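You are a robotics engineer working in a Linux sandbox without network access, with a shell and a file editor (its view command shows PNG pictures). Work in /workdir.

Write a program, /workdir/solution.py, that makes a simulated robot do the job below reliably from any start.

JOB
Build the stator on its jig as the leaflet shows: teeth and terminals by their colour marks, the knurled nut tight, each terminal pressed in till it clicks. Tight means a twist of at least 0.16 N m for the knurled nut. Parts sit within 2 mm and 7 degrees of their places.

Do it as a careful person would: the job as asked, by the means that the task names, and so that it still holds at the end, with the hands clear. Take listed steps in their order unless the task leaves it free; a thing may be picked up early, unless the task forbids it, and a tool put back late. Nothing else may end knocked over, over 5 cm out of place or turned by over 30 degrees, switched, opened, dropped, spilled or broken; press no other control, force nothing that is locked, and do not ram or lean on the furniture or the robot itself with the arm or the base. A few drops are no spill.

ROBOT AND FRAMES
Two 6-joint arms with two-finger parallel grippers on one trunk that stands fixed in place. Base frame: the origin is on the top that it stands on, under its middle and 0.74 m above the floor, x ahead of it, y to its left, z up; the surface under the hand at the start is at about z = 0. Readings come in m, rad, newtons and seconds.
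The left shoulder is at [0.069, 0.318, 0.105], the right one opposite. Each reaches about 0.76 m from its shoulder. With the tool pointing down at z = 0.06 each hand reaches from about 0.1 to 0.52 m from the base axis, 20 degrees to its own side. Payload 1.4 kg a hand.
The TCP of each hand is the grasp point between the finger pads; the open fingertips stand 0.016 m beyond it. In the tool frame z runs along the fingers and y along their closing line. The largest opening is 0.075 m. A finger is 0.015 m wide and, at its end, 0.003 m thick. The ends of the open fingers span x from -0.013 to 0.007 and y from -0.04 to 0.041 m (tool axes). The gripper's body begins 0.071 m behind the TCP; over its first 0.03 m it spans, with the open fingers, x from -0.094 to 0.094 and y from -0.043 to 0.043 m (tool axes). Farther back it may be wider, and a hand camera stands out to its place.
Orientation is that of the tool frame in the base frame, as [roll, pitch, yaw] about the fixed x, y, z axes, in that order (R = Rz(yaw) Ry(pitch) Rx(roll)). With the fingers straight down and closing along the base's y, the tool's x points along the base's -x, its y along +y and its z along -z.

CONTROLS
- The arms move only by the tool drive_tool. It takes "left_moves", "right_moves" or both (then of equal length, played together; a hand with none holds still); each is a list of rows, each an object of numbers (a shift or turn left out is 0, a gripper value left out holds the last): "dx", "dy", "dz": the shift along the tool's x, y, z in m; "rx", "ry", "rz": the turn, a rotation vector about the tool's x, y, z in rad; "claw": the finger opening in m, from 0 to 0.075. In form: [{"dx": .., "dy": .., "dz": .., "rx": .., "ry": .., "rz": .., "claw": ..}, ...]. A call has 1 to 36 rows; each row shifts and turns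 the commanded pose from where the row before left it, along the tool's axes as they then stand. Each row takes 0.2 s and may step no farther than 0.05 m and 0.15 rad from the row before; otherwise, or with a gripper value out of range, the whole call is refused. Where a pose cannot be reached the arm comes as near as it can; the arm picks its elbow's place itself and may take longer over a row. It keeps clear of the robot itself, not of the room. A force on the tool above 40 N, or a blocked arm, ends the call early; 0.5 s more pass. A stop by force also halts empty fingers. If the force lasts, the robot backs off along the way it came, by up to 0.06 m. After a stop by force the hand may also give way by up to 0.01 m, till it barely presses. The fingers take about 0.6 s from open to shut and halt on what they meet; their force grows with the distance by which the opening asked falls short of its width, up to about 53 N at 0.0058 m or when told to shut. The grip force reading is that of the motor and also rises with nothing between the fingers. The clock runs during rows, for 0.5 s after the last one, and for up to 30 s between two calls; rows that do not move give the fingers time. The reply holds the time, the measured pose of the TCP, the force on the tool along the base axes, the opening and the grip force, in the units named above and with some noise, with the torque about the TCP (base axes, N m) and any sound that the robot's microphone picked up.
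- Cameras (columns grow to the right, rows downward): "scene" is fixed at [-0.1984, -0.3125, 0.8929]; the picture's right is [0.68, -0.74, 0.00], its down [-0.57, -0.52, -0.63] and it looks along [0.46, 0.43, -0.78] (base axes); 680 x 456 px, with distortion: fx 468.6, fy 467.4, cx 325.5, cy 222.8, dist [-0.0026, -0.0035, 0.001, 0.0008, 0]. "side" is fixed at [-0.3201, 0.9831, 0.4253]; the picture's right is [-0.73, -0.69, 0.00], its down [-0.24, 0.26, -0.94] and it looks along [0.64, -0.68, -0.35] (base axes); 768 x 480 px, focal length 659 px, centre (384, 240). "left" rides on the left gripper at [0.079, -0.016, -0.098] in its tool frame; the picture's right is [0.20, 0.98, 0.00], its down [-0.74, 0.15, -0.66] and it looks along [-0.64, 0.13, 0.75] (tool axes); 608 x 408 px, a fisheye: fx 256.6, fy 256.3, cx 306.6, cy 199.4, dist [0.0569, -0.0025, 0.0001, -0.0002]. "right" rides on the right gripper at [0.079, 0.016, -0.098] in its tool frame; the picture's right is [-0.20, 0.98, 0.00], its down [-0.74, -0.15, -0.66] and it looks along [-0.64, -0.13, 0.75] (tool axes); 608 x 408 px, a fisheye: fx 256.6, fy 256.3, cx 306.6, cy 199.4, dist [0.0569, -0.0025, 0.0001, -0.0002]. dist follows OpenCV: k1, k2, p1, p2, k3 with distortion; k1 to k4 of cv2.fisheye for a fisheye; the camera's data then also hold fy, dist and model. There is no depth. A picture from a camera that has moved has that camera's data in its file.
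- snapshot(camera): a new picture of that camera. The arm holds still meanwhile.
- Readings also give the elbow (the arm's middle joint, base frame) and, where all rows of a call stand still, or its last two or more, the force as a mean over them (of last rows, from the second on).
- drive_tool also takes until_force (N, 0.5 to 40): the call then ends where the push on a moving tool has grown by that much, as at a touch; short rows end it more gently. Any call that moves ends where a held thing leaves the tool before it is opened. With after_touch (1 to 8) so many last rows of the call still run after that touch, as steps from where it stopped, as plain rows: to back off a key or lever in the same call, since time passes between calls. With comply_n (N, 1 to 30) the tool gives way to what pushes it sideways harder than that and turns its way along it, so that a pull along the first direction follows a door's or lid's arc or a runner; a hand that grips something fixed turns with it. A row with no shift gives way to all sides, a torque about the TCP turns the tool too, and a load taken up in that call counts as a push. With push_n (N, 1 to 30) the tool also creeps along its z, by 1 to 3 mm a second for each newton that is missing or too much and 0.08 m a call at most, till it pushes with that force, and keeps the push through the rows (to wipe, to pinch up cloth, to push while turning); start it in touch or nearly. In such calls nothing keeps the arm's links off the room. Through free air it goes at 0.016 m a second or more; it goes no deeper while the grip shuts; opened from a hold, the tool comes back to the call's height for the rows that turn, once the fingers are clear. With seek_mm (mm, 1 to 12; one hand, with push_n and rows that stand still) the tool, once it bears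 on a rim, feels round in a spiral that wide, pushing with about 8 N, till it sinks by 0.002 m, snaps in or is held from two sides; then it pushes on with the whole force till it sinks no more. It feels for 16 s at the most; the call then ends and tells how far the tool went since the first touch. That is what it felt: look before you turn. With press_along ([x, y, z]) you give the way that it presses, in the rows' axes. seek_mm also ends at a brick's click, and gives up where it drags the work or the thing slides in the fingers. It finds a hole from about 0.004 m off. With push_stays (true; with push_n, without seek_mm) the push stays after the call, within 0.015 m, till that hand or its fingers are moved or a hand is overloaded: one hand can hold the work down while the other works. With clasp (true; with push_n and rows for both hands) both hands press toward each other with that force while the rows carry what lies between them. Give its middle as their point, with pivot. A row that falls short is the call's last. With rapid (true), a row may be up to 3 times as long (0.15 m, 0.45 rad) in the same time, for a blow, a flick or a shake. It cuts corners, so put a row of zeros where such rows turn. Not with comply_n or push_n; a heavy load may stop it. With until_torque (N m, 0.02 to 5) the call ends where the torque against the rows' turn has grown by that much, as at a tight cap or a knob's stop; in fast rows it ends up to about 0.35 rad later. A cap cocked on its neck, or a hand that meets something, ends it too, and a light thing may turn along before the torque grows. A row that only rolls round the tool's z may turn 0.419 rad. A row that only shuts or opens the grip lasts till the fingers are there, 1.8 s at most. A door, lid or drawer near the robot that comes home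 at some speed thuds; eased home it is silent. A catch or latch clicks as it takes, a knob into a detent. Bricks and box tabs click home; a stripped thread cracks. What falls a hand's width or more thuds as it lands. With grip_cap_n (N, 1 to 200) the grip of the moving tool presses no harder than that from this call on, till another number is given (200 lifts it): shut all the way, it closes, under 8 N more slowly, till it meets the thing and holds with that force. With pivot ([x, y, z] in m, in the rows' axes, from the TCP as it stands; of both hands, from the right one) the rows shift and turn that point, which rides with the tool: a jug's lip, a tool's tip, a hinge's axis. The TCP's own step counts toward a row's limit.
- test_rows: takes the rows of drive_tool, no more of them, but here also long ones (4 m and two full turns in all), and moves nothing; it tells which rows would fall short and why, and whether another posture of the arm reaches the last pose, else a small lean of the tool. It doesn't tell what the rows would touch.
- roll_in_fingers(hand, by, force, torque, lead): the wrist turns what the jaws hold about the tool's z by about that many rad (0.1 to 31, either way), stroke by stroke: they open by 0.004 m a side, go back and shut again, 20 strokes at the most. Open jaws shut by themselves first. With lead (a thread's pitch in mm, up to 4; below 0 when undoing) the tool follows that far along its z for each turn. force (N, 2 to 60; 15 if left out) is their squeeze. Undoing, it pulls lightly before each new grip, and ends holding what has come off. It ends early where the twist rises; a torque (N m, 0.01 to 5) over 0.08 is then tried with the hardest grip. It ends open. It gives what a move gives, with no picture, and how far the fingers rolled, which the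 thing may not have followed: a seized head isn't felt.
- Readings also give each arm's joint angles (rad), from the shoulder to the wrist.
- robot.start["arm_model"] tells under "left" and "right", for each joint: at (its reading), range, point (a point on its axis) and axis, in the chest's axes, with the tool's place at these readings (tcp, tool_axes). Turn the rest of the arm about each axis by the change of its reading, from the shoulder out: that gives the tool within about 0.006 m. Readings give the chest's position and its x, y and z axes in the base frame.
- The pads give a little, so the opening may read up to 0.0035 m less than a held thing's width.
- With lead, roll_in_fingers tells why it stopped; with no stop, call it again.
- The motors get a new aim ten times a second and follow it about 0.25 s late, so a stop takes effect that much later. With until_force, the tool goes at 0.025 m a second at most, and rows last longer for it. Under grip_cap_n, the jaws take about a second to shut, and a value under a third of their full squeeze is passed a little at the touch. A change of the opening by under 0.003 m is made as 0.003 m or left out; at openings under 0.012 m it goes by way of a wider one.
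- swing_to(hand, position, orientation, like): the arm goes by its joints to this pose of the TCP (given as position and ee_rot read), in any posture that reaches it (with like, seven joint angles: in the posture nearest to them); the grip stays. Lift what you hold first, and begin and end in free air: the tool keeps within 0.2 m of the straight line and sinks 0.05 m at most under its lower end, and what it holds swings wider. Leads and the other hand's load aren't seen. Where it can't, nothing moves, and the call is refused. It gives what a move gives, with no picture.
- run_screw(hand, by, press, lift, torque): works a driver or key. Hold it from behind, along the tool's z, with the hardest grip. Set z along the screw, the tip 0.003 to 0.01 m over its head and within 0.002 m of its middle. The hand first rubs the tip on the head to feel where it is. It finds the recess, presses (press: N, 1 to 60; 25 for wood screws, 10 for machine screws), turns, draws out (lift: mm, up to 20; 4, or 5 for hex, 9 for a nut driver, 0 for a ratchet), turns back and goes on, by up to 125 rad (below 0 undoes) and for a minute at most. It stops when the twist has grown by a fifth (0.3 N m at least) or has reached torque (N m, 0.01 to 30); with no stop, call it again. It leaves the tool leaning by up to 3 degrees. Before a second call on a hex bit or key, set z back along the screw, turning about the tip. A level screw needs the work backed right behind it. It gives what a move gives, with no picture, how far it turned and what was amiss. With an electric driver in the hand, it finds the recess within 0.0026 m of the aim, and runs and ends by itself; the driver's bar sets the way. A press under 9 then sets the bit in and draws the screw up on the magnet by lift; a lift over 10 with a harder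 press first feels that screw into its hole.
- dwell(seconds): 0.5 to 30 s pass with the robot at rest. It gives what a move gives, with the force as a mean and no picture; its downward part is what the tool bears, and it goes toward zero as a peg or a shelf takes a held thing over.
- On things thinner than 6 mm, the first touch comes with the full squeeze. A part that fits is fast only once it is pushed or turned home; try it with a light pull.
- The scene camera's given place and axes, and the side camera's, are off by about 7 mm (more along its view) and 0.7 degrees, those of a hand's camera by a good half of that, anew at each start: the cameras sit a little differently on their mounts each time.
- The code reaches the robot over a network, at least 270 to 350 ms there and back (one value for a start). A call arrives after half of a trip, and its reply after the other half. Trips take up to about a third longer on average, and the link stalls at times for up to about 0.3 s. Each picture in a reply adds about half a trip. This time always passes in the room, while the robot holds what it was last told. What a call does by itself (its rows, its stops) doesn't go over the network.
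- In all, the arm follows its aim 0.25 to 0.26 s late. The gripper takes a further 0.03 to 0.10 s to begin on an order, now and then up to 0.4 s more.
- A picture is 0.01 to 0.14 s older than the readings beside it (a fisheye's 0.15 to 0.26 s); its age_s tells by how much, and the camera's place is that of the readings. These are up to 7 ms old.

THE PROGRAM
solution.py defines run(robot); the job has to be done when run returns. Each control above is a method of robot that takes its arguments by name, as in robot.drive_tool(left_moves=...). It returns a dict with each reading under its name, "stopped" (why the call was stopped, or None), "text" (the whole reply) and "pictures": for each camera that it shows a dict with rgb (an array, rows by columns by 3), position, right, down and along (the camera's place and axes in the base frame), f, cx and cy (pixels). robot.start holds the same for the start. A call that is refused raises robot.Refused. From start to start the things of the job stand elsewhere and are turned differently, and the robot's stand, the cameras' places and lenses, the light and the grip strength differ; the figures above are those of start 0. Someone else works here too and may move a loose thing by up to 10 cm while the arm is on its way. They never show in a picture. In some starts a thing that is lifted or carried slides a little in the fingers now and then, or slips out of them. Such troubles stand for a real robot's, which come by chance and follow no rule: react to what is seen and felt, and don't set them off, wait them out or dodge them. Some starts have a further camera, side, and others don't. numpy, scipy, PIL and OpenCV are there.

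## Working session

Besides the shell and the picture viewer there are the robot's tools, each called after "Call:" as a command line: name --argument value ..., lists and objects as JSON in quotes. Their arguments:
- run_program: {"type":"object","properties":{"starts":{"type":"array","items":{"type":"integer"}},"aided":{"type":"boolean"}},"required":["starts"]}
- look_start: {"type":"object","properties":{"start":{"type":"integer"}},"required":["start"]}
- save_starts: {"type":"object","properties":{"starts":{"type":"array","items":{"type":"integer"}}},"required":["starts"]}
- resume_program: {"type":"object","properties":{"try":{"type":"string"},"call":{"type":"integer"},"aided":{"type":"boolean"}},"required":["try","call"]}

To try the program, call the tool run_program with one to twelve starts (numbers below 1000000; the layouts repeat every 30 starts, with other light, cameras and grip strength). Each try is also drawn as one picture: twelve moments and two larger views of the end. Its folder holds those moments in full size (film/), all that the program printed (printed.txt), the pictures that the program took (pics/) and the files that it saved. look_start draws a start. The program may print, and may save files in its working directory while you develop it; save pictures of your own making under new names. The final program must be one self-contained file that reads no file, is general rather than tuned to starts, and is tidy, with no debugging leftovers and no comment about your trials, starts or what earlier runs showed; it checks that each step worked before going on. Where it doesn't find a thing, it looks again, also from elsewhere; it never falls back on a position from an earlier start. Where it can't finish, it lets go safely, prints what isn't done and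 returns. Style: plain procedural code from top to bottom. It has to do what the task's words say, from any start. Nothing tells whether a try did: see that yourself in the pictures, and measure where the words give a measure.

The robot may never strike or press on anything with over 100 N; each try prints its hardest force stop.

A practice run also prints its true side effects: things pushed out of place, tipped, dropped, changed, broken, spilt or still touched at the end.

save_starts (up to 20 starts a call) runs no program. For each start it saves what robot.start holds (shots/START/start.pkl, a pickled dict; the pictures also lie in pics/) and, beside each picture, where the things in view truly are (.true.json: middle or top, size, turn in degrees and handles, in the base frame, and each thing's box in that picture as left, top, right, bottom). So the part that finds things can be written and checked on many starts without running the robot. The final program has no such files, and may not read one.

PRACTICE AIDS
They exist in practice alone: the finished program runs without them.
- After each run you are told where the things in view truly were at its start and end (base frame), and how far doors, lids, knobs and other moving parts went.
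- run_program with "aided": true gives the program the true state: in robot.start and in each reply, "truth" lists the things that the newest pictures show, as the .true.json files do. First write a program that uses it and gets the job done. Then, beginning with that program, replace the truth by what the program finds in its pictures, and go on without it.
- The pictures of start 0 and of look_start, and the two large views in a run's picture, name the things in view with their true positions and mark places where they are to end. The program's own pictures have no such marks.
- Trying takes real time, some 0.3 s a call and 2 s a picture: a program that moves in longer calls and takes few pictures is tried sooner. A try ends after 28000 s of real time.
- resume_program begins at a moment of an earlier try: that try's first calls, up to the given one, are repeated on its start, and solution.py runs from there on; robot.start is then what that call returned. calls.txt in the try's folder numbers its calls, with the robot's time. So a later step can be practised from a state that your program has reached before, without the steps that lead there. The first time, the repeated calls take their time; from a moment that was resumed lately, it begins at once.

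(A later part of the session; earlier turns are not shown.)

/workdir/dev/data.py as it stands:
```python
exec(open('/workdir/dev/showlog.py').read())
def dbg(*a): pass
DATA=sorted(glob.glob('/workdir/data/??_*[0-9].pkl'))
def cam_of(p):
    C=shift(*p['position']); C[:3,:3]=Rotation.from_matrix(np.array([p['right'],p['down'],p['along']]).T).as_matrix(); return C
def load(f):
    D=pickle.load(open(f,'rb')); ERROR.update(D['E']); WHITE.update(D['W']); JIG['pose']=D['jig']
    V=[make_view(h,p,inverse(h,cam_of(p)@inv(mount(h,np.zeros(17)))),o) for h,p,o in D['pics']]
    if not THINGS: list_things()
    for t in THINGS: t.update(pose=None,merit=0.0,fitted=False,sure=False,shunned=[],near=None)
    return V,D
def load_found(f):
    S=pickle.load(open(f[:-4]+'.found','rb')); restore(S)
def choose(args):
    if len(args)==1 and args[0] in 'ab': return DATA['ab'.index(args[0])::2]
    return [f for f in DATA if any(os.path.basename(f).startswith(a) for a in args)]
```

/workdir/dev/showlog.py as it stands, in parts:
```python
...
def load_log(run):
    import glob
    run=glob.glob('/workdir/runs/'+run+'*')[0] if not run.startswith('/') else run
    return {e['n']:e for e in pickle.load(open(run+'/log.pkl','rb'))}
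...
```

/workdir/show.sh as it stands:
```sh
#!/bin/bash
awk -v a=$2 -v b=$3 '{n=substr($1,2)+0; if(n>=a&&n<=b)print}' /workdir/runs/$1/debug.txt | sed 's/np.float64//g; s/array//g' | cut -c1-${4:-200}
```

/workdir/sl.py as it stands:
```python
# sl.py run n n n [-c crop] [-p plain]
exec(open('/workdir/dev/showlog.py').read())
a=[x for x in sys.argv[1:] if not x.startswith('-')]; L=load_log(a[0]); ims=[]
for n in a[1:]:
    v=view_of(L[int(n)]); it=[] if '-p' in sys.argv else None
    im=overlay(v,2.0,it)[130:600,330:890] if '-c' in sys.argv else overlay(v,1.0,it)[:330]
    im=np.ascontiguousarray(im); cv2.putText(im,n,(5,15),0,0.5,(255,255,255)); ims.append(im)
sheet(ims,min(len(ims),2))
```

```bash
cd /workdir && grep -nE "MISHAP|PLAN|search|NO PLAN" runs/038_start39/debug.txt | cut -c1-170 | tail -48
```

```text
341:[376] PLAN left blue tooth [0.111 0.179 0.032] up 2 1.7  FINAL
371:[405] PLAN left blue tooth [0.402 0.288 0.013] lying 58 2.6  [0.16  0.566 0.   ]
388:[425] PLAN left blue tooth [0.158 0.567 0.038] up 7 1.3  FINAL
410:[448] PLAN left sleeve [0.343 0.693 0.016] up 17 1.1  FINAL
435:[472] PLAN left mandrel [0.422 0.512 0.042] up 12 1.1  FINAL
463:[499] PLAN left board [ 0.437 -0.121  0.009] up 13 1.2  FINAL
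501:[535] PLAN left nut [ 0.333 -0.099  0.011] up 7 1.1  FINAL
618:[685] PLAN left blue terminal [ 0.048 -0.068  0.008] lying 15 2.4  [0.17  0.583 0.006]
637:[708] PLAN left blue terminal [0.162 0.565 0.009] lying 0 1.1  FINAL
679:[746] PLAN right yellow terminal [ 0.093 -0.166  0.009] lying 13 2.6  [ 0.164 -0.124  0.006]
681:[747] MISHAP the right arm would meet the robot on its way to the yellow terminal
682:[748] PLAN left yellow terminal [ 0.093 -0.166  0.009] lying 11 2.9  [0.415 0.292 0.006]
685:[750] MISHAP the left arm would meet the robot on its way to the yellow terminal
686:[750] PLAN right yellow terminal [ 0.093 -0.166  0.009] lying 36 3.3  [ 0.205 -0.098  0.006]
688:[751] MISHAP the right arm would meet the robot on its way to the yellow terminal
689:[751] PLAN right yellow terminal [ 0.093 -0.166  0.009] lying 14 3.4  [ 0.164 -0.124  0.006]
707:[773] PLAN left yellow terminal [ 0.147 -0.122  0.007] lying 0 1.2  FINAL
752:[814] PLAN right red terminal [ 0.227 -0.229  0.01 ] lying 8 2.3  [ 0.205 -0.098  0.006]
771:[837] PLAN left red terminal [ 0.207 -0.08   0.007] lying 0 1.2  FINAL
783:[849] MISHAP the red terminal isn't where it was seen
789:[859] search [('red terminal', array([ 0.206, -0.081,  0.006]), np.float64(0.97))]
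796:[863] PLAN left red terminal [ 0.206 -0.081  0.007] lying 0 2.5  FINAL
807:[874] MISHAP the red terminal isn't where it was seen
813:[884] search [('red terminal', array([ 0.206, -0.081,  0.006]), np.float64(0.97))]
820:[888] PLAN right red terminal [ 0.207 -0.082  0.007] lying 8 2.3  [ 0.205 -0.098  0.006]
838:[910] PLAN left red terminal [ 0.205 -0.079  0.008] lying 0 1.2  FINAL
850:[922] MISHAP the red terminal isn't where it was seen
856:[932] search [('red terminal', array([ 0.205, -0.079,  0.007]), np.float64(0.97))]
863:[936] PLAN left red terminal [ 0.206 -0.081  0.007] lying 0 2.4  FINAL
874:[947] MISHAP the red terminal isn't where it was seen
880:[957] search [('red terminal', array([ 0.205, -0.079,  0.007]), np.float64(0.95))]
887:[961] PLAN right red terminal [ 0.204 -0.08   0.008] lying 8 2.3  [ 0.205 -0.098  0.006]
908:[986] PLAN left red terminal [ 0.205 -0.077  0.008] lying 0 1.3  FINAL
921:[999] MISHAP the red terminal isn't where it was seen
927:[1009] search [('red terminal', array([ 0.203, -0.077,  0.006]), np.float64(1.03))]
934:[1013] PLAN left red terminal [ 0.205 -0.078  0.007] lying 0 2.5  FINAL
945:[1024] MISHAP the red terminal isn't where it was seen
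951:[1034] search [('red terminal', array([ 0.204, -0.077,  0.006]), np.float64(0.99))]
958:[1038] PLAN right red terminal [ 0.205 -0.078  0.007] lying 8 2.3  [ 0.205 -0.098  0.006]
978:[1062] PLAN left red terminal [ 0.205 -0.079  0.008] lying 0 1.2  FINAL
989:[1073] MISHAP the red terminal isn't where it was seen
995:[1083] search [('red terminal', array([ 0.203, -0.079,  0.006]), np.float64(1.02))]
1002:[1087] PLAN left red terminal [ 0.204 -0.08   0.007] lying 0 2.5  FINAL
1014:[1099] MISHAP the red terminal isn't where it was seen
1020:[1109] search [('red terminal', array([ 0.203, -0.079,  0.006]), np.float64(1.01))]
1027:[1113] PLAN right red terminal [ 0.204 -0.079  0.006] lying 8 2.3  [ 0.205 -0.098  0.006]
1046:[1136] PLAN left red terminal [ 0.204 -0.079  0.008] lying 0 1.2  FINAL
1058:[1148] MISHAP the red terminal isn't where it was seen
```

```bash
cd /workdir && ./show.sh 038_start39 836 876 200;  export OMP_NUM_THREADS=1 OPENBLAS_NUM_THREADS=1; grep -nE "inspect red terminal" runs/038_start39/debug.txt | head -12
```

```text
[837] inspect red terminal 0.658 0.942 (0.5 -0.5 1.4 | -0.0 0.1 0.0) 
[837] PLAN left red terminal [ 0.207 -0.08   0.007] lying 0 1.2  FINAL
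[838]    travel right 1.0 (-2.7 -4.6 0.0 | -0.8 -0.3 -0.1) [-20.  -7.  11. -10. -13. -22.]
[839]   call test_rows left {} t None F None w None {'every row is in reach': ''}
[840]    travel left 1.0 (-3.8 -5.6 0.2 | 0.1 0.3 -0.4) [ 10. -17.   0.  15.  13.  11.]
[841] inspect red terminal 0.551 0.931 (-1.8 -0.8 -3.1 | -0.1 -0.1 -0.0) 
[842]    home [-0.3 -0.8 -1.7]
[843]    home [-0.7 -0.7 -2.1]
[844]    home [ 1.5 -0.2 -1.3]
[845] down 0.0 [-0.0011 -0.0003 -0.0014] [-0.5, 0.1, 0.2]
[846] down 0.003 [ 0.0006 -0.0005 -0.0017] [0.3, 1.3, 3.0]
[847] down 0.006 [-0.0007 -0.0011 -0.0021] [-1.5, 6.1, 3.9]
[849] inspect red terminal 0.357 0.207 (-0.1 1.1 -0.3 | -1.4 0.0 -0.0) 
[849] MISHAP the red terminal isn't where it was seen
[851]    travel left 1.0 (1.9 -3.4 -1.2 | 0.5 -0.2 0.0) [ 15. -15.  11.  -1.  -1.  13.]
[853]    travel left 3.8 (-2.5 -0.4 -1.9 | 0.1 0.1 -0.4) [14. -3. -6.  5. -2. 18.]
[855]    travel left 3.8 (0.8 9.1 1.7 | -0.6 0.5 0.5) [-15.   2.  -3.   6.   0. -19.]
[856]    travel right 4.5 (4.0 3.3 -1.4 | 0.9 -0.1 0.0) [ 10. -23.  17.  -2.   3.   8.]
[858]    travel right 4.2 (-2.4 1.9 1.8 | -0.0 0.5 -0.1) [19. -7. 14. -6.  2. 16.]
[859] search [('red terminal', ([ 0.206, -0.081,  0.006]), (0.97))]
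[860]    travel right 1.0 (1.0 -5.2 1.5 | -0.2 -0.2 -0.1) [  6. -20.  35. -19.   3.   2.]
[861] rivals [0.82 0.67] [0.97 0.95]
[861] inspect red terminal 0.815 0.971 (-1.0 0.3 -0.9 | -0.2 0.0 -0.0) 
[862]    travel right 0.3 (-1.0 3.4 -3.5 | 0.2 -0.1 0.0) [ 15. -11.  11.   2.   8.  13.]
[863] rivals [0.77 0.66] [0.94 0.94]
[863] inspect red terminal 0.773 0.94 (0.1 -0.4 1.0 | 0.0 0.3 -0.0) 
[863] PLAN left red terminal [ 0.206 -0.081  0.007] lying 0 2.5  FINAL
[864]    travel right 1.0 (-3.8 -8.2 2.5 | -0.2 0.1 0.0) [-22.   5.   3.  -5.  -6. -22.]
[865]   call test_rows left {} t None F None w None {'every row is in reach': ''}
[866]    travel left 1.0 (-4.6 -8.1 1.7 | 0.4 -0.5 -0.3) [ 8. -2. -1. -3.  7.  5.]
[867] inspect red terminal 0.485 0.943 (-2.1 -0.7 -3.0 | -0.8 0.0 0.0) 
[868]    home [-1.   0.4  0. ]
[869]    home [-0.3  1.  -0.9]
[870] down 0.0 [-0.0005  0.0008  0.0008] [1.2, 0.2, 1.0]
[871] down 0.003 [-0.0014  0.0009 -0.0015] [0.7, 0.6, 2.8]
[872] down 0.006 [ 0.0002  0.0003 -0.0018] [1.9, 0.0, 4.6]
[874] inspect red terminal 0.418 0.145 (-0.2 -1.9 -0.0 | -0.0 -0.0 0.0) 
[874] MISHAP the red terminal isn't where it was seen
[876]    travel left 1.0 (1.6 -1.9 0.0 | 0.5 0.2 -0.0) [ 9. -5.  1.  3. -4. 11.]
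748:[812] inspect red terminal 0.795 0.954 (-1.3 1.8 -0.7 | 1.3 0.1 -0.0) 
751:[814] inspect red terminal 0.75 0.936 (0.0 0.3 0.6 | -0.5 -0.1 0.0) 
755:[817] inspect red terminal 0.687 0.947 (0.3 -0.2 0.9 | 0.5 0.1 0.0) 
761:[824] inspect red terminal 0.447 0.951 (-0.2 0.2 -0.6 | -0.5 -0.2 0.0) 
770:[837] inspect red terminal 0.658 0.942 (0.5 -0.5 1.4 | -0.0 0.1 0.0) 
775:[841] inspect red terminal 0.551 0.931 (-1.8 -0.8 -3.1 | -0.1 -0.1 -0.0) 
782:[849] inspect red terminal 0.357 0.207 (-0.1 1.1 -0.3 | -1.4 0.0 -0.0) 
792:[861] inspect red terminal 0.815 0.971 (-1.0 0.3 -0.9 | -0.2 0.0 -0.0) 
795:[863] inspect red terminal 0.773 0.94 (0.1 -0.4 1.0 | 0.0 0.3 -0.0) 
800:[867] inspect red terminal 0.485 0.943 (-2.1 -0.7 -3.0 | -0.8 0.0 0.0) 
806:[874] inspect red terminal 0.418 0.145 (-0.2 -1.9 -0.0 | -0.0 -0.0 0.0) 
816:[886] inspect red terminal 0.802 0.95 (-1.8 -0.9 -1.9 | 0.3 0.0 0.0) 
```

```bash
cd /workdir && export OMP_NUM_THREADS=1 OPENBLAS_NUM_THREADS=1; python3 sl.py 038_start39 841 849 867 874 -c -p
```

```text
(no output)
```

View /workdir/v/a.png

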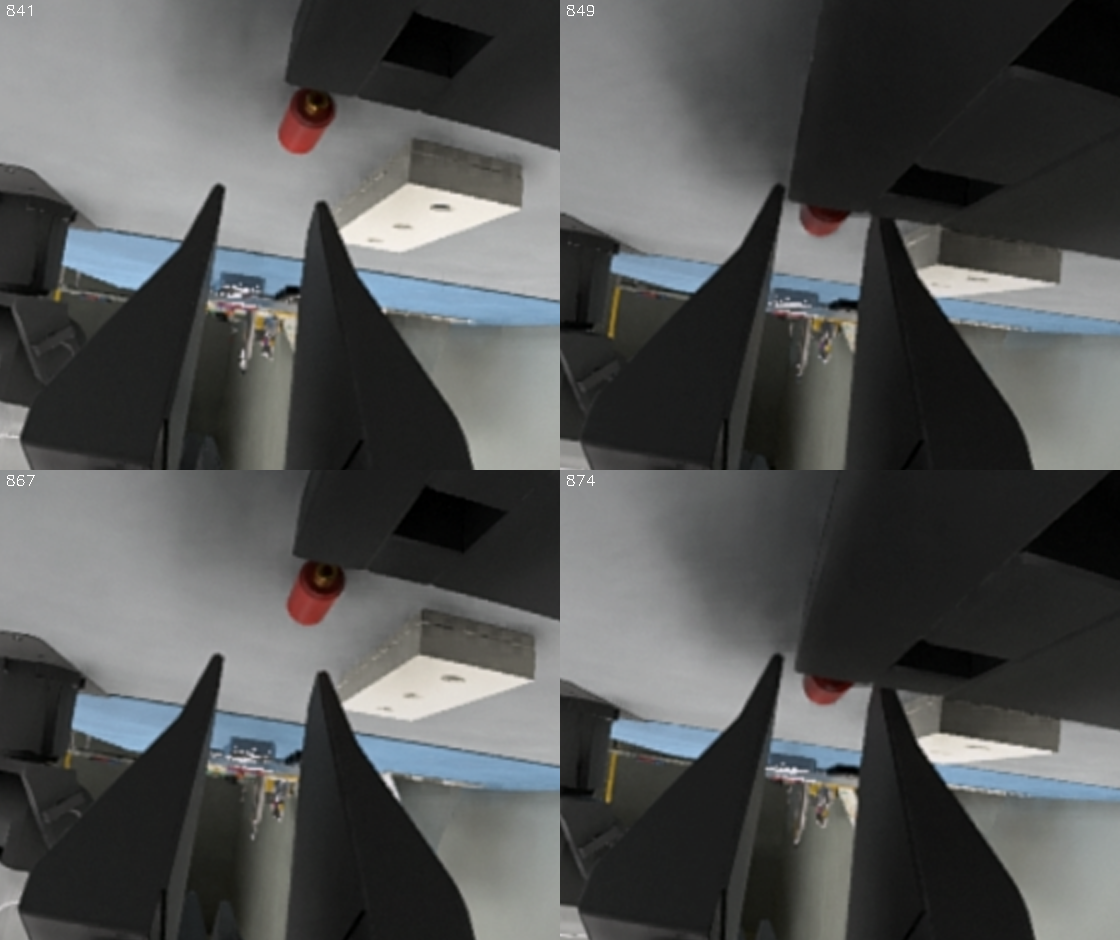

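```bash
cd /workdir && cat t70.py t71.py | head -80; ls dev; cat dev/lib.py; cat t56.py
```

```text
exec(open('dev/showlog.py').read())
import re,collections
D=pickle.load(open('runs/037_start0/probe.pkl','rb'))
F=robot_fixtures()
print(collections.Counter(re.sub(r'[\d.]+','#',d[3])[:90] for d in D).most_common(12))
rows=[]
for h,q,path,text in D:
    fr=links(h,q[None]); B=hand_balls(0.03); P=apply(fr[-1],B[:,:3]); A,r=link_balls(fr)
    o=other_hand(h); ARM[o]['aim']=posture(o,0.9,0.24,0.2,0.3)
    own,oth=(1,2) if h=='left' else (2,1)
    g=[gap_to([F[i]],P,B[:,3],0.2)[0]*1e3 for i in (0,own,oth)]+[gap_to([F[i]],A[:,5:],r[5:],0.2)[0]*1e3 for i in (0,own,oth)]+[gap_between_arms(h,q[None])[0]*1e3]
    last=re.search(r'row 11: ([^;]*); short by ([\d.]+)',text)
    rows.append((h,q,fr[-1][0,:3,3],np.array(g),last.group(1)[-14:]+' '+last.group(2) if last else ('way' if 'every' not in text else '')))
pickle.dump(rows,open('v/probe_rows.pkl','wb'))
bad=[r for r in rows if r[4] and r[4]!='way']
print(len(rows),len(bad),sum(r[4]=='way' for r in rows))
for r in sorted(bad,key=lambda r:(r[4][:10],-r[3][:3].min())):
    if r[3][:3].min()>12: print(r[0],r[1].round(1),r[2].round(3),r[3].round().astype(int),r[4])
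exec(open('dev/showlog.py').read())
rows=[r for r in pickle.load(open('v/probe_rows.pkl','rb')) if r[4]!='way']
rows+=[('left',np.array(q),None,None,"body 0.005") for q in ([-1.06,-0.65,2.44,1.06,1.44,-0.62],[-0.78,-0.49,2.38,1.39,1.8,1.11],[-1.41,-0.53,2.64,0.34,1.34,-0.32],[-1.48,-0.72,2.7,0.3,1.23,-0.32])]
rows+=[('right',np.array([1.48,0.78,0.8,1.41,1.36,-0.87]),None,None,'arm 0.005'),('left',np.array([1.35,0.67,1.24,0.4,1.47,0.11]),None,None,'arm 0.004')]
bad=np.array([bool(r[4]) for r in rows]); short=np.array([float(r[4].split()[-1]) if r[4] else 0 for r in rows])
B=hand_balls(0.03,True); nf=len(B)-len(PALM_BALLS)
PP=[];AA=[];AR=[]
for h,q,*_ in rows:
    fr=links(h,q[None]); P=apply(fr[-1],B[:,:3])[0]; A,r=link_balls(fr); o=other_hand(h); ARM[o]['aim']=posture(o,0.9,0.24,0.2,0.3)
    PP.append(np.r_[P,A[0,5:]]*[1,SIDE[h],1]); AR.append(gap_between_arms(h,q[None])[0])
PP=np.array(PP); R=np.r_[B[:,3],r[5:]]; AR=np.array(AR)
def sdbox(P,lo,hi):
    d=np.maximum(lo-P,P-hi); return norm(np.maximum(d,0),axis=-1)+np.minimum(d.max(-1),0)
Q=PP.copy(); Q[...,1]=np.abs(Q[...,1])
isf=np.arange(len(R))<nf
def gaps(x):
    x1,hy,z1,extra,rs,rt,ar=x
    g=sdbox(Q,np.array([0.018,0.3-hy,-0.01]),np.array([x1,0.3+hy,z1]))-R-extra*~isf
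    s=np.maximum(norm(Q[...,:2]-[0.06,0.3],axis=-1)-rs,Q[...,2]-0.13)-R
    t=np.maximum(norm(Q[...,:2],axis=-1)-rt,Q[...,2]-0.1)-R
    return np.minimum(np.min([g,s,t],0).min(1),AR-ar)
from scipy.optimize import differential_evolution as de
def loss(x):
    g=gaps(x); return (2*bad*np.tanh(np.maximum(g+0.003,0)/0.01)+~bad*np.tanh(np.maximum(0.003-g,0)/0.01)).sum()
res=type("R",(),dict(x=np.array([0.0782,0.1073,0.066,0,0.0628,0.0328,0.0177]),fun=0))
g=gaps(res.x); print(res.x,res.fun,'bad missed',(bad&(g>0)).sum(),'of',bad.sum(),'ok refused',(~bad&(g<0)).sum(),'of',(~bad).sum())
print((g[bad]*1e3).round(),(g[-6:]*1e3).round())
def gaps(x):
    x0,hy,z0,r0,extra,rs,rt,ar,e2=x
    ex=extra*~isf; ex[-6:]=e2
    g=norm(Q-np.stack([np.full(Q.shape[:2],x0),np.clip(Q[...,1],0.3-hy,0.3+hy),np.full(Q.shape[:2],z0)],-1),axis=-1)-r0-R-ex
    s=np.maximum(norm(Q[...,:2]-[0.06,0.3],axis=-1)-rs,Q[...,2]-0.13)-R-ex
    t=np.maximum(norm(Q[...,:2],axis=-1)-rt,Q[...,2]-0.1)-R-ex
    return np.minimum(np.min([g,s,t],0).min(1),AR-ar)
res=de(loss,[(0.0,0.09),(0.0,0.15),(-0.03,0.07),(0.01,0.09),(-0.02,0.04),(0.02,0.07),(0.0,0.08),(-0.02,0.05),(-0.04,0.03)],seed=1,maxiter=60,popsize=10)
g=gaps(res.x); print(res.x,res.fun,'bad missed',(bad&(g>0)).sum(),'of',bad.sum(),'ok refused',(~bad&(g<0)).sum(),'of',(~bad).sum())
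print((g[bad]*1e3).round(),(g[-6:]*1e3).round())
for r,gg in zip(rows,g):
    if r[4] and gg>0.004 or not r[4] and gg<-0.004: print(r[0],r[1].round(1),r[2],r[4],round(gg*1e3))
base.py
cam.py
collect.py
data.py
dots.py
e1.py
e10.py
e11.py
e12.py
e13.py
e14.py
e15.py
e16.py
e17.py
e18.py
e2.py
e3.py
e4.py
e5.py
e6.py
e7.py
e8.py
e9.py
edit.py
fake.py
fit.py
k.py
lib.py
main.py
parts.py
resume.json
showlog.py
spy.py
tools.py
import glob as _g
for _f in sorted(_g.glob('/workdir/src/[a-z]_*.py'))+['/workdir/dev/parts.py','/workdir/dev/tools.py']: exec(compile(open(_f).read(),_f,'exec'))
# planner test
exec(open('dev/data.py').read())
def sim(name):
    out=''
    for k in range(6):
        things=loose(name); goals,lead,_=goals_for(things[0])
        p=choose_step(things,goals,lead) if 'choose_step' in globals() else plan(things,goals,lead)
        if p is None:
            t=things[0]; pickle.dump(state(),open('data/fail_%s_%s.state'%(TAG,name.replace(' ','_')),'wb'))
            out+='FAIL'+str([(middle(t).round(3).tolist(),'up' if is_upright(t['pose']) else 'lying') for t in things]); p=dict(thing=t,target=goals[0],final=True)
        else:
            out+=('' if p['thing']['name']==name else '['+p['thing']['name']+']')+p['hand'][0]+('' if is_upright(p['thing']['pose']) or 'term' in name else '_')+(str(p['grip'][1]) if not p['final'] else '')+('!' if p['room']<0.0119 else '')+('~%d'%round(np.degrees(norm(untwist(p['skew'])[3:]))) if norm(untwist(p['skew']))>0.01 else '')
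        p['thing']['pose']=p['target']
        if p['final']: p['thing']['fitted']=True; return out
    return out+'LOOP'
def jiggle():
    j=float(os.environ.get('J',0)); rng=np.random.default_rng(int(os.environ.get('SEED',0)))
    X=shift(*rng.normal(0,j*0.006,2))@rz(rng.normal(0,j*0.015))
    X=shift(*JIG['pose'][:2,3])@X@shift(*-JIG['pose'][:2,3])
    JIG['pose']=X@JIG['pose']; LEAFLET['pose']=X@LEAFLET['pose']
    for t in THINGS:
        if t['pose'] is not None: t['pose']=shift(*rng.normal(0,j*0.001,3)*[1,1,0.5])@X@t['pose']

for f in choose(sys.argv[1:]) if sys.argv[1] not in 'ab' else [f for i,f in enumerate({os.path.basename(f)[:2]:f for f in DATA}.values()) if i%2=='ab'.index(sys.argv[1])]:
    load_found(f); jiggle(); TAG=os.path.basename(f)[:2]; t0=time.process_time(); o=[]
    for name in ORDER:
        while loose(name): o.append(('' if 'tooth' in name else name[0].upper()+':')+sim(name))
    print(TAG,round(time.process_time()-t0),' '.join(o))
```

```bash
cd /workdir && grep -nE "MISHAP|PLAN|search|NO PLAN|missing|test_rows.*meet" runs/038_start55/debug.txt | cut -c1-330 | tail -40
```

```text
120:[151] MISHAP the red tooth has slipped out of the fingers
126:[161] search [('red tooth', False, np.float64(0.76))]
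141:[187] search [('red tooth', False, np.float64(0.76))]
142:[187] MISHAP no red tooth is to be seen
148:[196] search [('red tooth', False, np.float64(0.76))]
162:[221] search [('red tooth', False, np.float64(0.76))]
163:[221] MISHAP no red tooth is to be seen
169:[230] search [('red tooth', False, np.float64(0.76))]
183:[255] search [('red tooth', False, np.float64(0.76))]
184:[255] MISHAP no red tooth is to be seen
190:[264] search [('red tooth', False, np.float64(0.76))]
204:[289] search [('red tooth', False, np.float64(0.76))]
205:[289] MISHAP no red tooth is to be seen
211:[298] search [('red tooth', False, np.float64(0.76))]
225:[323] search [('red tooth', False, np.float64(0.76))]
226:[323] MISHAP no red tooth is to be seen
232:[332] search [('red tooth', False, np.float64(0.76))]
246:[357] search [('red tooth', False, np.float64(0.76))]
247:[357] MISHAP no red tooth is to be seen
253:[366] search [('red tooth', False, np.float64(0.76))]
267:[391] search [('red tooth', array([ 0.055, -0.052,  0.019]), np.float64(0.82))]
274:[395] PLAN right yellow tooth [ 0.128 -0.116  0.032] up 7 1.0  [ 0.34  -0.243  0.   ]
290:[414] PLAN right red tooth [ 0.052 -0.045  0.014] lying 125 7.1 (-0.0 -0.0 0.0 | -0.0 0.0 -20.0) [ 0.37  -0.018  0.009]
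291:[415]   call test_rows right {} t None F None w None {'right hand would fall short': "row 12 (row 12: the arm would meet the robot's body; short by 0.03 m and 0.017 rad; no clear posture reaches the last pose from here)"}
292:[415] MISHAP the right arm would meet the robot on its way to the red tooth
293:[416] PLAN right red tooth [ 0.052 -0.045  0.014] lying 124 7.9 (0.0 -3.8 0.7 | -20.0 0.0 0.0) [ 0.37  -0.018  0.009]
294:[417]   call test_rows right {} t None F None w None {'right hand would fall short': "row 11, 12 (row 11: the arm would meet the robot's body; short by 0.005 m and 0.0 rad; no clear posture reaches the last pose from here)"}
295:[417] MISHAP the right arm would meet the robot on its way to the red tooth
296:[418] PLAN right red tooth [ 0.052 -0.045  0.014] lying 125 9.0 (-0.0 -0.0 0.0 | -0.0 0.0 -20.0) [ 0.37  -0.018  0.009]
297:[419]   call test_rows right {} t None F None w None {'right hand would fall short': "row 12 (row 12: the arm would meet the robot's body; short by 0.028 m and 0.017 rad; no clear posture reaches the last pose from here)"}
298:[419] MISHAP the right arm would meet the robot on its way to the red tooth
299:[419] PLAN right red tooth [ 0.052 -0.045  0.014] lying 124 9.8 (0.0 -3.8 0.7 | -20.0 0.0 0.0) [ 0.37  -0.018  0.009]
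300:[420]   call test_rows right {} t None F None w None {'right hand would fall short': "row 11, 12 (row 11: the arm would meet the robot's body; short by 0.005 m and 0.0 rad; no clear posture reaches the last pose from here)"}
301:[420] MISHAP the right arm would meet the robot on its way to the red tooth
302:[420] PLAN right red tooth [ 0.052 -0.045  0.014] lying 125 10.9 (-0.0 -0.0 0.0 | -0.0 0.0 -20.0) [ 0.37  -0.018  0.009]
303:[421]   call test_rows right {} t None F None w None {'right hand would fall short': "row 12 (row 12: the arm would meet the robot's body; short by 0.028 m and 0.017 rad; no clear posture reaches the last pose from here)"}
304:[421] MISHAP the right arm would meet the robot on its way to the red tooth
305:[421] PLAN right red tooth [ 0.052 -0.045  0.014] lying 124 11.7 (0.0 -3.8 0.7 | -20.0 0.0 0.0) [ 0.37  -0.018  0.009]
306:[422]   call test_rows right {} t None F None w None {'right hand would fall short': "row 11, 12 (row 11: the arm would meet the robot's body; short by 0.005 m and 0.0 rad; no clear posture reaches the last pose from here)"}
307:[422] MISHAP the right arm would meet the robot on its way to the red tooth
```

```bash
cd /workdir && export OMP_NUM_THREADS=1 OPENBLAS_NUM_THREADS=1; ./show.sh 038_start55 140 162 160; python3 - <<'E'
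exec(open('/workdir/dev/showlog.py').read())
L=load_log('038_start55'); 
print([n for n in L if 150<n<200 or 360<n<396])
for n in (154,161,393,395):
    if n in L:
        T=L[n]['truth']; T=T['things'] if isinstance(T,dict) else T
        print(n,[(t['name'],t['centre'],t['yaw'],t['tilt']) for t in T if 'red' in t['name'] or 'yellow' in t['name']])
E
```

```text
[141] locate 0.607 (0.4 -0.8 1.0 | -0.0 -0.0 0.0)
[141] SITS red tooth 0.482 0.959 1471.5 (0.0 -0.3 -0.7 | 0.0 -0.4 0.1) T[0.261,0.254,0.046]135/0
[141] == checkpoint fitted red tooth t 257.7
[141] PLAN left red tooth [ 0.047 -0.104  0.032] up 31 2.5  [0.13  0.552 0.   ]
[142]   call test_rows left {} t None F None w None {'every row is in reach': ''}
[143]    travel left 1.8 (-0.5 -0.8 -0.3 | -0.5 0.4 -0.1) [ -1.  -8.  18. -13.   4.   4.]
[144] inspect red tooth 0.462 0.893 (-1.1 -1.2 0.6 | 0.0 -0.2 -0.0) T[0.055,-0.105,0.031]-166/0
[145]    home [ 0.  -0.4 -1. ]
[146]    home [ 0.5 -0.5  0. ]
[147] rivals [0.37 0.26] [0.88 0.83]
[147] inspect red tooth 0.368 0.883 (-0.3 0.8 0.7 | -0.1 -0.1 -0.1) T[0.055,-0.105,0.031]-166/0
[147] grip off (-0.0 0.3 -0.7 | 0.1 -0.1 0.2)
[148] shut 0.014 0.014 53.0
[150] load 0 [0.45 0.49] [0.76 0.77] (-1.1 0.0 1.8 | 0.1 -0.7 0.1)
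[151]   call drive_tool left {} t 277.3 F [-0.9, 2.9, -1.7] w 0.0 {'stopped': 'stopped in row 4 (left hand): the held thing left the tool; the commanded pose is
[151] MISHAP the red tooth has slipped out of the fingers
[153]    travel left 2.2 (-1.4 -1.8 -3.6 | 0.3 -0.4 0.5) [ 4.  0.  1. -3. -3.  0.]
[155]    travel left 3.2 (0.6 4.0 0.7 | -0.7 0.3 -0.5) [-7.  3.  1. -1.  6. -1.]
[156]    travel right 4.5 (-1.5 1.7 -1.2 | -0.2 -0.4 0.1) [  4.   4. -20.  11.  -7.   9.]
[158]    travel right 4.5 (0.7 -4.3 -2.2 | 0.3 0.2 -0.0) [ -7.   5. -29.  23.  -4.  -2.]
[160]    travel right 4.1 (1.3 1.7 3.4 | -0.2 -0.3 -0.3) [-1. -6. -8.  8. -8. -0.]
[161] search [('red tooth', False, (0.76))]
[162]    travel right 4.1 (-0.4 -0.7 2.2 | 0.7 1.0 -0.2) [  6.  11. -15.  15.   6.   2.]
[154, 157, 159, 161, 164, 166, 168, 170, 172, 174, 176, 179, 181, 183, 185, 187, 190, 192, 194, 196, 198, 362, 364, 366, 368, 370, 372, 374, 377, 379, 381, 383, 385, 387, 389, 391, 393, 395]
154 [('red wound tooth', [0.06, -0.044, 0.01], -156.0, 90), ('red wound tooth', [0.319, 0.196, 0.046], -45.0, 0), ('yellow wound tooth', [0.139, 0.082, 0.031], 74.0, 0), ('yellow wound tooth', [0.05, 0.439, 0.031], -39.0, 0), ('red wound tooth', [0.28, 0.264, 0.046], 105.0, 0), ('red wound tooth', [0.261, 0.254, 0.046], 135.0, 0), ('yellow wound tooth', [0.461, 0.389, 0.031], 145.0, 0), ('yellow wound tooth', [0.135, -0.118, 0.031], 87.0, 0)]
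161 [('red wound tooth', [0.06, -0.044, 0.01], -156.0, 90), ('red wound tooth', [0.319, 0.196, 0.046], -45.0, 0), ('yellow wound tooth', [0.139, 0.082, 0.031], 74.0, 0), ('yellow wound tooth', [0.05, 0.439, 0.031], -39.0, 0), ('red wound tooth', [0.28, 0.264, 0.046], 105.0, 0), ('red wound tooth', [0.261, 0.254, 0.046], 135.0, 0), ('yellow wound tooth', [0.461, 0.389, 0.031], 145.0, 0), ('yellow wound tooth', [0.135, -0.118, 0.031], 87.0, 0)]
393 [('red wound tooth', [0.06, -0.044, 0.01], -156.0, 90), ('red wound tooth', [0.319, 0.196, 0.046], -45.0, 0), ('yellow wound tooth', [0.139, 0.082, 0.031], 74.0, 0), ('yellow wound tooth', [0.05, 0.439, 0.031], -39.0, 0), ('red wound tooth', [0.28, 0.264, 0.046], 105.0, 0), ('red wound tooth', [0.261, 0.254, 0.046], 135.0, 0), ('yellow wound tooth', [0.461, 0.389, 0.031], 145.0, 0), ('yellow wound tooth', [0.135, -0.118, 0.031], 87.0, 0)]
395 [('red wound tooth', [0.06, -0.044, 0.01], -156.0, 90), ('red wound tooth', [0.319, 0.196, 0.046], -45.0, 0), ('yellow wound tooth', [0.139, 0.082, 0.031], 74.0, 0), ('yellow wound tooth', [0.05, 0.439, 0.031], -39.0, 0), ('red wound tooth', [0.28, 0.264, 0.046], 105.0, 0), ('red wound tooth', [0.261, 0.254, 0.046], 135.0, 0), ('yellow wound tooth', [0.461, 0.389, 0.031], 145.0, 0), ('yellow wound tooth', [0.135, -0.118, 0.031], 87.0, 0)]
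```

```bash
cd /workdir && export OMP_NUM_THREADS=1 OPENBLAS_NUM_THREADS=1; python3 sl.py 038_start55 154 157 159 161 393 395 -p
```

```text
(no output)
```

View /workdir/v/a.png

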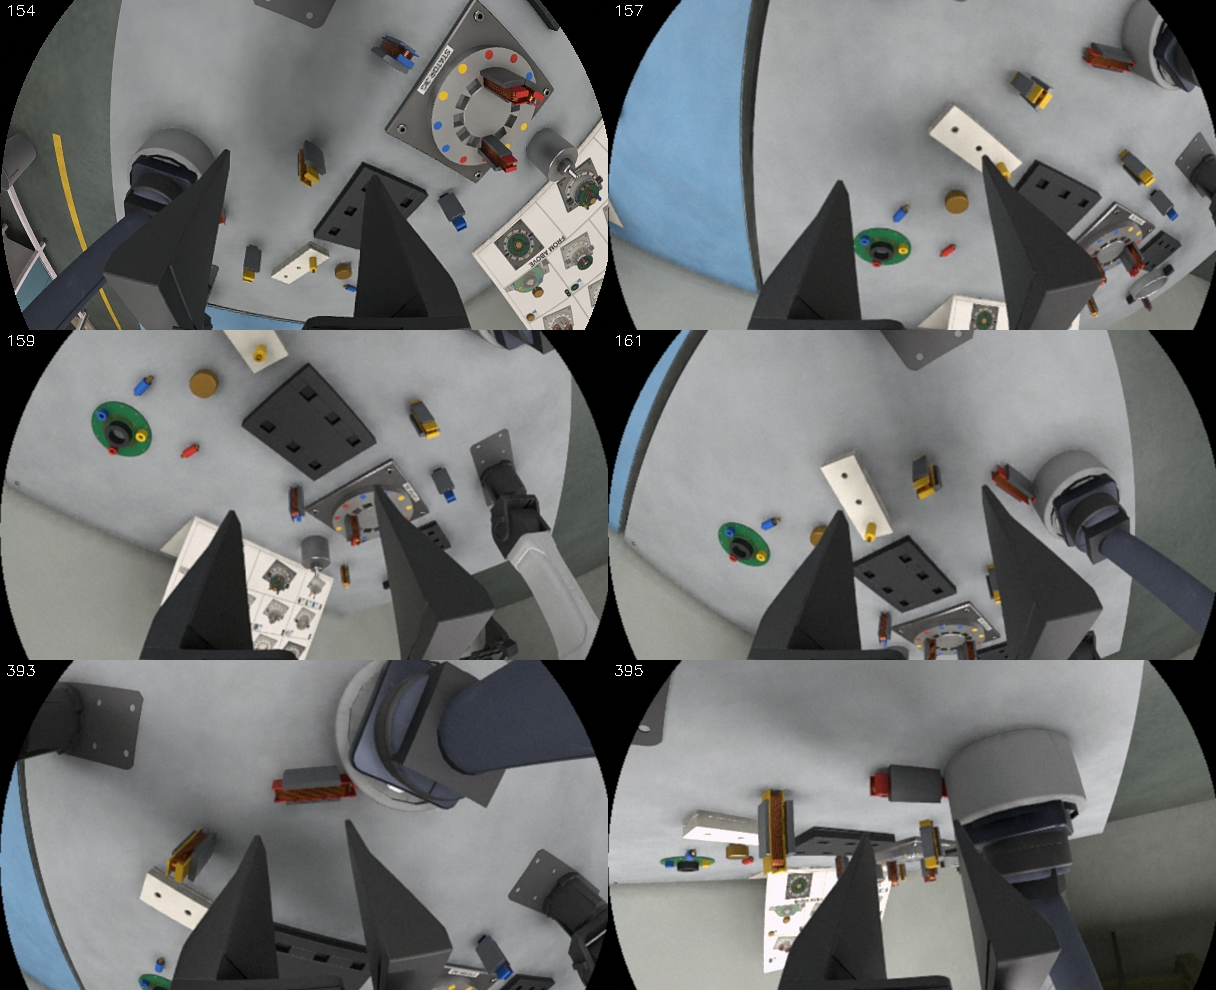

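```bash
cd /workdir && for s in 39 46 47 50 36; do echo == $s; grep -B2 -E "test_rows.*meet" runs/038_start$s/debug.txt | grep -E "PLAN|test_rows" | sed 's/call test_rows//; s/{} t None F None w None//; s/no clear posture reaches the last pose from here/NCP/' | cut -c1-210 | head -20; done
```

```text
== 39
[261] PLAN left yellow tooth [0.141 0.377 0.032] up 2 1.5  FINAL
[262]    left  {'left hand would fall short': "row 12 (row 12: the arm would meet the robot's body; short by 0.015 m and 0.0 rad; NCP; it does with the tool turned by [-0.262, 0.0, 0.035] rad about the base axe
[262] PLAN left yellow tooth [0.141 0.377 0.032] up 7 1.5  FINAL
[263]    left  {'left hand would fall short': "row 12 (row 12: the arm would meet the robot's body; short by 0.013 m and 0.0 rad; NCP; it does with the tool turned by [-0.175, 0.192, -0.07] rad about the base a
[263] PLAN left yellow tooth [0.141 0.377 0.032] up 0 2.1  FINAL
[264]    left  {'left hand would fall short': "row 12 (row 12: the arm would meet the robot's body; short by 0.018 m and 0.0 rad; NCP; it does with the tool turned by [-0.262, 0.017, -0.017] rad about the base 
[264] PLAN left yellow tooth [0.141 0.377 0.032] up 5 2.1  FINAL
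[265]    left  {'left hand would fall short': "row 12 (row 12: the arm would meet the robot's body; short by 0.013 m and 0.0 rad; NCP; it does with the tool turned by [-0.175, 0.192, 0.017] rad about the base a
[265] PLAN left yellow tooth [0.141 0.377 0.032] up 3 2.3  FINAL
[266]    left  {'left hand would fall short': "row 12 (row 12: the arm would meet the robot's body; short by 0.008 m and 0.0 rad; NCP; it does with the tool turned by [-0.262, 0.0, 0.07] rad about the base axes
[266] PLAN left yellow tooth [0.141 0.377 0.032] up 8 2.4  FINAL
[267]    left  {'left hand would fall short': "row 12 (row 12: the arm would meet the robot's body; short by 0.011 m and 0.0 rad; NCP; it does with the tool turned by [-0.157, 0.175, -0.105] rad about the base 
[746] PLAN right yellow terminal [ 0.093 -0.166  0.009] lying 13 2.6  [ 0.164 -0.124  0.006]
[747]    right  {'right hand would fall short': "row 3, 4, 5, 6, 7, 8 (row 3: the arm would meet the robot's body; short by 0.004 m and 0.105 rad; another posture of the arm reaches the last pose)"}
[748] PLAN left yellow terminal [ 0.093 -0.166  0.009] lying 11 2.9  [0.415 0.292 0.006]
[750]    left  {'left hand would fall short': "row 11, 12 (row 11: the arm would meet the robot's body; short by 0.003 m and 0.0 rad; NCP; it does with the tool turned by [0.035, 0.175, -0.192] rad about the ba
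[750] PLAN right yellow terminal [ 0.093 -0.166  0.009] lying 36 3.3  [ 0.205 -0.098  0.006]
[751]    right  {'right hand would fall short': "row 11, 12 (row 11: the arm would meet the robot's body; short by 0.005 m and 0.035 rad; NCP; it does with the tool turned by [-0.419, -0.262, 0.157] rad about t
== 46
[209] PLAN right red tooth [0.138 0.302 0.03 ] up 22 8.8 (0.1 -1.7 0.1 | -8.7 0.0 5.0) [ 0.355 -0.175  0.   ]
[210]    right  {'right hand would fall short': 'row 10, 11, 12 (row 10: the arm would meet the other arm; short by 0.039 m and 0.105 rad; NCP)'}
[210] PLAN right red tooth [0.138 0.302 0.03 ] up 21 9.6 (0.1 -1.7 0.1 | -8.7 0.0 5.0) [ 0.145 -0.13   0.   ]
[211]    right  {'right hand would fall short': 'row 10, 11, 12 (row 10: the arm would meet the other arm; short by 0.019 m and 0.035 rad; NCP)'}
[211] PLAN right red tooth [0.138 0.302 0.03 ] up 23 10.4 (0.1 -1.7 0.1 | -8.7 0.0 5.0) [ 0.325 -0.28   0.   ]
[212]    right  {'right hand would fall short': 'row 9, 10, 11, 12 (row 9: the arm would meet the other arm; short by 0.003 m and 0.017 rad; NCP)'}
[212] PLAN right red tooth [0.138 0.302 0.03 ] up 21 11.0 (0.1 -1.7 0.1 | -8.7 0.0 5.0) [ 0.145 -0.13   0.   ]
[213]    right  {'right hand would fall short': 'row 10, 11, 12 (row 10: the arm would meet the other arm; short by 0.019 m and 0.035 rad; NCP)'}
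[213] PLAN right red tooth [0.138 0.302 0.03 ] up 35 11.6 (-0.6 4.8 1.1 | 26.0 0.0 15.0) [ 0.145 -0.13   0.   ]
[214]    right  {'right hand would fall short': 'row 11, 12 (row 11: the arm would meet the other arm; short by 0.021 m and 0.105 rad; NCP)'}
[214] PLAN right red tooth [0.138 0.302 0.03 ] up 23 11.8 (0.1 -1.7 0.1 | -8.7 0.0 5.0) [ 0.325 -0.28   0.   ]
[215]    right  {'right hand would fall short': 'row 9, 10, 11, 12 (row 9: the arm would meet the other arm; short by 0.003 m and 0.017 rad; NCP)'}
[215] PLAN right red tooth [0.138 0.302 0.03 ] up 21 12.4 (0.1 -1.7 0.1 | -8.7 0.0 5.0) [ 0.145 -0.13   0.   ]
[216]    right  {'right hand would fall short': 'row 10, 11, 12 (row 10: the arm would meet the other arm; short by 0.019 m and 0.035 rad; NCP)'}
[216] PLAN right red tooth [0.138 0.302 0.03 ] up 35 12.8 (-0.6 4.8 1.1 | 26.0 0.0 15.0) [ 0.145 -0.13   0.   ]
[217]    right  {'right hand would fall short': 'row 11, 12 (row 11: the arm would meet the other arm; short by 0.021 m and 0.105 rad; NCP)'}
[217] PLAN right red tooth [0.138 0.302 0.03 ] up 23 13.1 (0.1 -1.7 0.1 | -8.7 0.0 5.0) [ 0.325 -0.28   0.   ]
[218]    right  {'right hand would fall short': 'row 9, 10, 11, 12 (row 9: the arm would meet the other arm; short by 0.003 m and 0.017 rad; NCP)'}
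[218] PLAN right red tooth [0.138 0.302 0.03 ] up 21 13.7 (0.1 -1.7 0.1 | -8.7 0.0 5.0) [ 0.145 -0.13   0.   ]
[219]    right  {'right hand would fall short': 'row 10, 11, 12 (row 10: the arm would meet the other arm; short by 0.019 m and 0.035 rad; NCP)'}
== 47
== 50
== 36
```

```bash
cd /workdir && export OMP_NUM_THREADS=1 OPENBLAS_NUM_THREADS=1; cat dev/data.py; (timeout 560 python3 t56.py a > v/pa.txt 2>&1 &  timeout 560 python3 t56.py b > v/pb.txt 2>&1; wait); sort v/pa.txt v/pb.txt | cut -c1-200
```

```text
exec(open('/workdir/dev/showlog.py').read())
def dbg(*a): pass
DATA=sorted(glob.glob('/workdir/data/??_*[0-9].pkl'))
def cam_of(p):
    C=shift(*p['position']); C[:3,:3]=Rotation.from_matrix(np.array([p['right'],p['down'],p['along']]).T).as_matrix(); return C
def load(f):
    D=pickle.load(open(f,'rb')); ERROR.update(D['E']); WHITE.update(D['W']); JIG['pose']=D['jig']
    V=[make_view(h,p,inverse(h,cam_of(p)@inv(mount(h,np.zeros(17)))),o) for h,p,o in D['pics']]
    if not THINGS: list_things()
    for t in THINGS: t.update(pose=None,merit=0.0,fitted=False,sure=False,shunned=[],near=None)
    return V,D
def load_found(f):
    S=pickle.load(open(f[:-4]+'.found','rb')); restore(S)
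def choose(args):
    if len(args)==1 and args[0] in 'ab': return DATA['ab'.index(args[0])::2]
    return [f for f in DATA if any(os.path.basename(f).startswith(a) for a in args)]
00 14 l l l l14l l l l l l l l l S:l M:l B:l N:r39l B:l11l Y:l17l R:r7l
01 23 l l l r7l l l l r l l r2l l115~20l S:l M:l B:l N:r39l B:r15~10l Y:l15l R:r8l
02 17 l l l r r l r l r l r l115~10l S:l M:l B:r N:r30l B:r Y:r17r R:r17r
03 27 l r l l59l l l r r l l l r_122r_114r S:l M:l B:r N:r B:r8r Y:r R:r6r
04 17 r r r r r r r r r r r r_141~10r S:l M:r B:r N:r B:r Y:r R:r8r
05 12 r r r r r r r r0r r r r r46r S:l M:r B:r N:r B:r17r Y:r15r R:r8r
06 45 r r r r r r r r_95r_87r r r r r_67r_58r S:l M:r B:r N:r B:r8r Y:r R:r8l
07 15 r r r r48r r r r r r r r r_62r S:l M:r B:r N:r B:r Y:r17r R:r8r
08 19 l r r l l l l r_141r l r l r_45r S:l M:l B:r N:r B:r32!~20r Y:r7r R:r8r
09 13 l l l l l r l l l l l l S:l M:l B:l N:l B:l15l Y:r13l R:r8l
10 21 l l l l_73l_58l l l l r20l l l l l2l S:l M:l B:l N:r30l B:r17l Y:r R:r8l
11 10 l r r r4r r r l r r r l r7l S:l M:l B:r N:r B:r Y:r6r R:r8r
12 35 l l l l115l l l l r2l l l l l_136l_141l S:l M:l B:l N:r30l B:l Y:r8l R:r2l
13 19 l r r l r l l l l r l l_67l_58l S:l M:r B:r N:r30l B:l11r Y:r8r R:r
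14 29 r r r l r l r l r r l33l r_95r_87r S:l M:l B:r N:r B:r Y:r8r R:r
15 27 r r r7r r_161r_141r r r r r r r r r8r S:l M:r B:r N:r B:r Y:r R:r
16 16 l l r7l r22~10l l l r l_58l l l l l S:l M:l B:l N:r39l B:l Y:l8l R:r
17 15 l r r l l r r l_141l r l r l3l S:l M:r135r B:r N:r B:r9r Y:r R:r
18 10 l l l r7r l r l r0r l l l r31r S:l M:l B:l N:r30l B:r Y:l R:r6l
19 28 r r r r7r r r l7l r_102r_88r r r r l_87l S:l M:r B:r N:r B:r Y:r9r R:r
20 22 l l l r_16r l l l l l l l l S:l M:l B:r N:r129l B:r14~20l Y:l8l R:r
21 12 l r r l r l l r l l r l3l S:l M:l B:r N:r B:r8r Y:r13r R:r
22 12 r r l r r r l r47r r r r r S:l M:r B:r N:r B:r16r Y:r7r R:r17r
23 9 r r r r31r r r r r2r r r r r_49r S:l M:r B:r N:r B:r8r Y:r8r R:r
24 7 r r r l8l r r r r r r r r S:l M:r B:r N:r B:r8r Y:r R:r8r
25 9 l l l l31l l l l l l l l l0l S:l M:l B:r N:l B:r8l Y:l R:l
26 47 l l r l27l l l r l_160l_141l l l l l_84l_87l S:l M:l B:l N:l131l B:r7l Y:r8l R:r
27 9 l l l r8l l l l l l l l l7l S:l M:l B:r N:l B:r2l Y:l R:r8l
28 32 l l l l l l l l l l r r_160r_141r S:l M:l B:l N:r30l B:l Y:r R:r8r
29 12 r r r r3r r r r l_141l r r r r31r S:l M:r B:r N:r B:r8r Y:r8r R:r
```

```bash
cd /workdir && export OMP_NUM_THREADS=1 OPENBLAS_NUM_THREADS=1; grep -nE "MISHAP|PLAN.*mandrel|search|NO PLAN|checkpoint fitted sleeve" runs/038_start36/debug.txt | cut -c1-150 | tail -42 | head -16; python3 - <<'E'
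exec(open('/workdir/dev/showlog.py').read())
L=load_log('038_start36'); 
ns=[n for n in L if n>480]
last=None
for n in ns[:70]:
    T=L[n]['truth']; T=T['things'] if isinstance(T,dict) else T
    m=[(t['centre'],t['yaw'],t['tilt']) for t in T if 'mandrel' in t['name']]
    if m!=last and m: print(n,m); last=m
print(ns[:70])
E
cat t73.py
```

```text
459:[513] == checkpoint fitted sleeve t 939.5
460:[513] PLAN right mandrel [ 0.332 -0.049  0.042] up 20 1.1  FINAL
474:[526] MISHAP the mandrel has slipped out of the fingers
481:[537] search [('mandrel', array([ 0.323, -0.095,  0.042]), np.float64(0.93))]
482:[537] PLAN right mandrel [ 0.323 -0.095  0.042] up 12 1.1  FINAL
495:[549] MISHAP the mandrel has slipped out of the fingers
502:[560] search [('mandrel', array([ 0.38 , -0.135,  0.041]), np.float64(0.56))]
503:[560] PLAN right mandrel [ 0.38  -0.135  0.041] up 12 1.1  FINAL
507:[563] MISHAP the mandrel isn't where it was seen
514:[574] search [('mandrel', array([ 0.38 , -0.136,  0.041]), np.float64(0.55))]
515:[574] PLAN right mandrel [ 0.38  -0.136  0.041] up 28 1.1  FINAL
519:[577] MISHAP the mandrel isn't where it was seen
526:[588] search [('mandrel', array([ 0.38 , -0.136,  0.041]), np.float64(0.54))]
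527:[588] PLAN right mandrel [ 0.38  -0.136  0.041] up 92 1.1  FINAL
531:[591] MISHAP the mandrel isn't where it was seen
538:[602] search [('mandrel', array([ 0.378, -0.134,  0.041]), np.float64(0.51))]
483 [([0.332, -0.049, 0.041], -177.0, 0)]
525 [([0.327, -0.053, 0.057], -177.0, 2)]
530 [([0.324, -0.095, 0.041], -173.0, 0)]
548 [([0.317, -0.102, 0.056], -173.0, 3)]
553 [([0.392, -0.135, 0.03], -71.0, 90)]
653 [([0.391, -0.133, 0.029], -71.0, 90)]
657 [([0.392, -0.136, 0.03], -71.0, 90)]
[483, 487, 492, 495, 497, 500, 513, 517, 522, 525, 530, 533, 535, 537, 540, 545, 548, 553, 556, 558, 560, 563, 567, 570, 572, 574, 577, 581, 584, 586, 588, 591, 595, 598, 600, 602, 605, 609, 612, 614, 616, 619, 623, 626, 628, 630, 633, 638, 641, 643, 645, 648, 653, 657, 660, 662, 664, 667, 671, 674, 676, 678, 681, 685, 688, 690, 692, 695, 699, 702]
exec(open('dev/showlog.py').read())
L=load_log('034_start31')
for lo,hi,ins in ((539,549,(552,556)),(557,566,(569,574)),(575,584,(587,592)),(612,619,())):
    V=[view_of(e) for n,e in L.items() if lo<=n<=hi]; nut=part_named('nut'); nut['pose']=None; nut['sure']=False
    for a in ARM.values(): a['holds']=None
    find_things(V,[0.14,-0.117] if lo<600 else JIG['pose'][:2,3],(0.17,0.17)); P=nut['pose']
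    print(lo,P if P is None else (middle(nut),P[:3,2],nut['merit']),[(round(float(r[2]),2),round(float(r[3]),2)) for r in TRACE][:6]); TRACE.clear()
    ims=[]
    for n in ins:
        v=view_of(L[n]); old=nut['pose']; print('  from old',settle(nut,[v],0.005,True),middle(nut),nut['pose'][:3,2]); nut['pose']=P; print('  from new',settle(nut,[v],0.005,True),middle(nut),nut['pose'][:3,2])
for n in (534,551):
    if n in L: v=view_of(L[n]); print(settle(nut,[v],0.005,True),nut['pose'][:3,2])
for r in ('034_start38','034_start40','032_start3','032_start4','032_start7'):
    L2=load_log(r); ns=[int(l.split(']')[0][1:]) for l in open(f'runs/{r}/debug.txt') if 'inspect nut' in l]
    for n in ns: v=view_of(L2[n]); nut=part_named('nut'); print(r,n,settle(nut,[v],0.005,True),nut['pose'][:3,2])
view_of(L[569]); nut=part_named('nut'); 
for name,P in (('lying',shift(0.14,-0.117)@rz(2.0)@FALLEN_NUT),('upturned',shift(0.2,-0.15)@NUT_RESTS[1]),('lying',shift(0.4,0.4)@rz(0.3)@FALLEN_NUT)):
    nut['pose']=P; t0=time.process_time()
    for k in range(5):
        p=plan([nut],*goals_for(nut)[:2])
        if p is None: print('NONE'); break
        print(name,p['hand'],p['grip'],round(p['cost'],1),p['final'],p['target'][:3,3],p['target'][:3,2],round(time.process_time()-t0)); nut['pose']=p['target']
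        if p['final']: break
```

```bash
cd /workdir && export OMP_NUM_THREADS=1 OPENBLAS_NUM_THREADS=1; python3 sl.py 038_start36 553 556 558 560 563 577 -p
```

```text
(no output)
```

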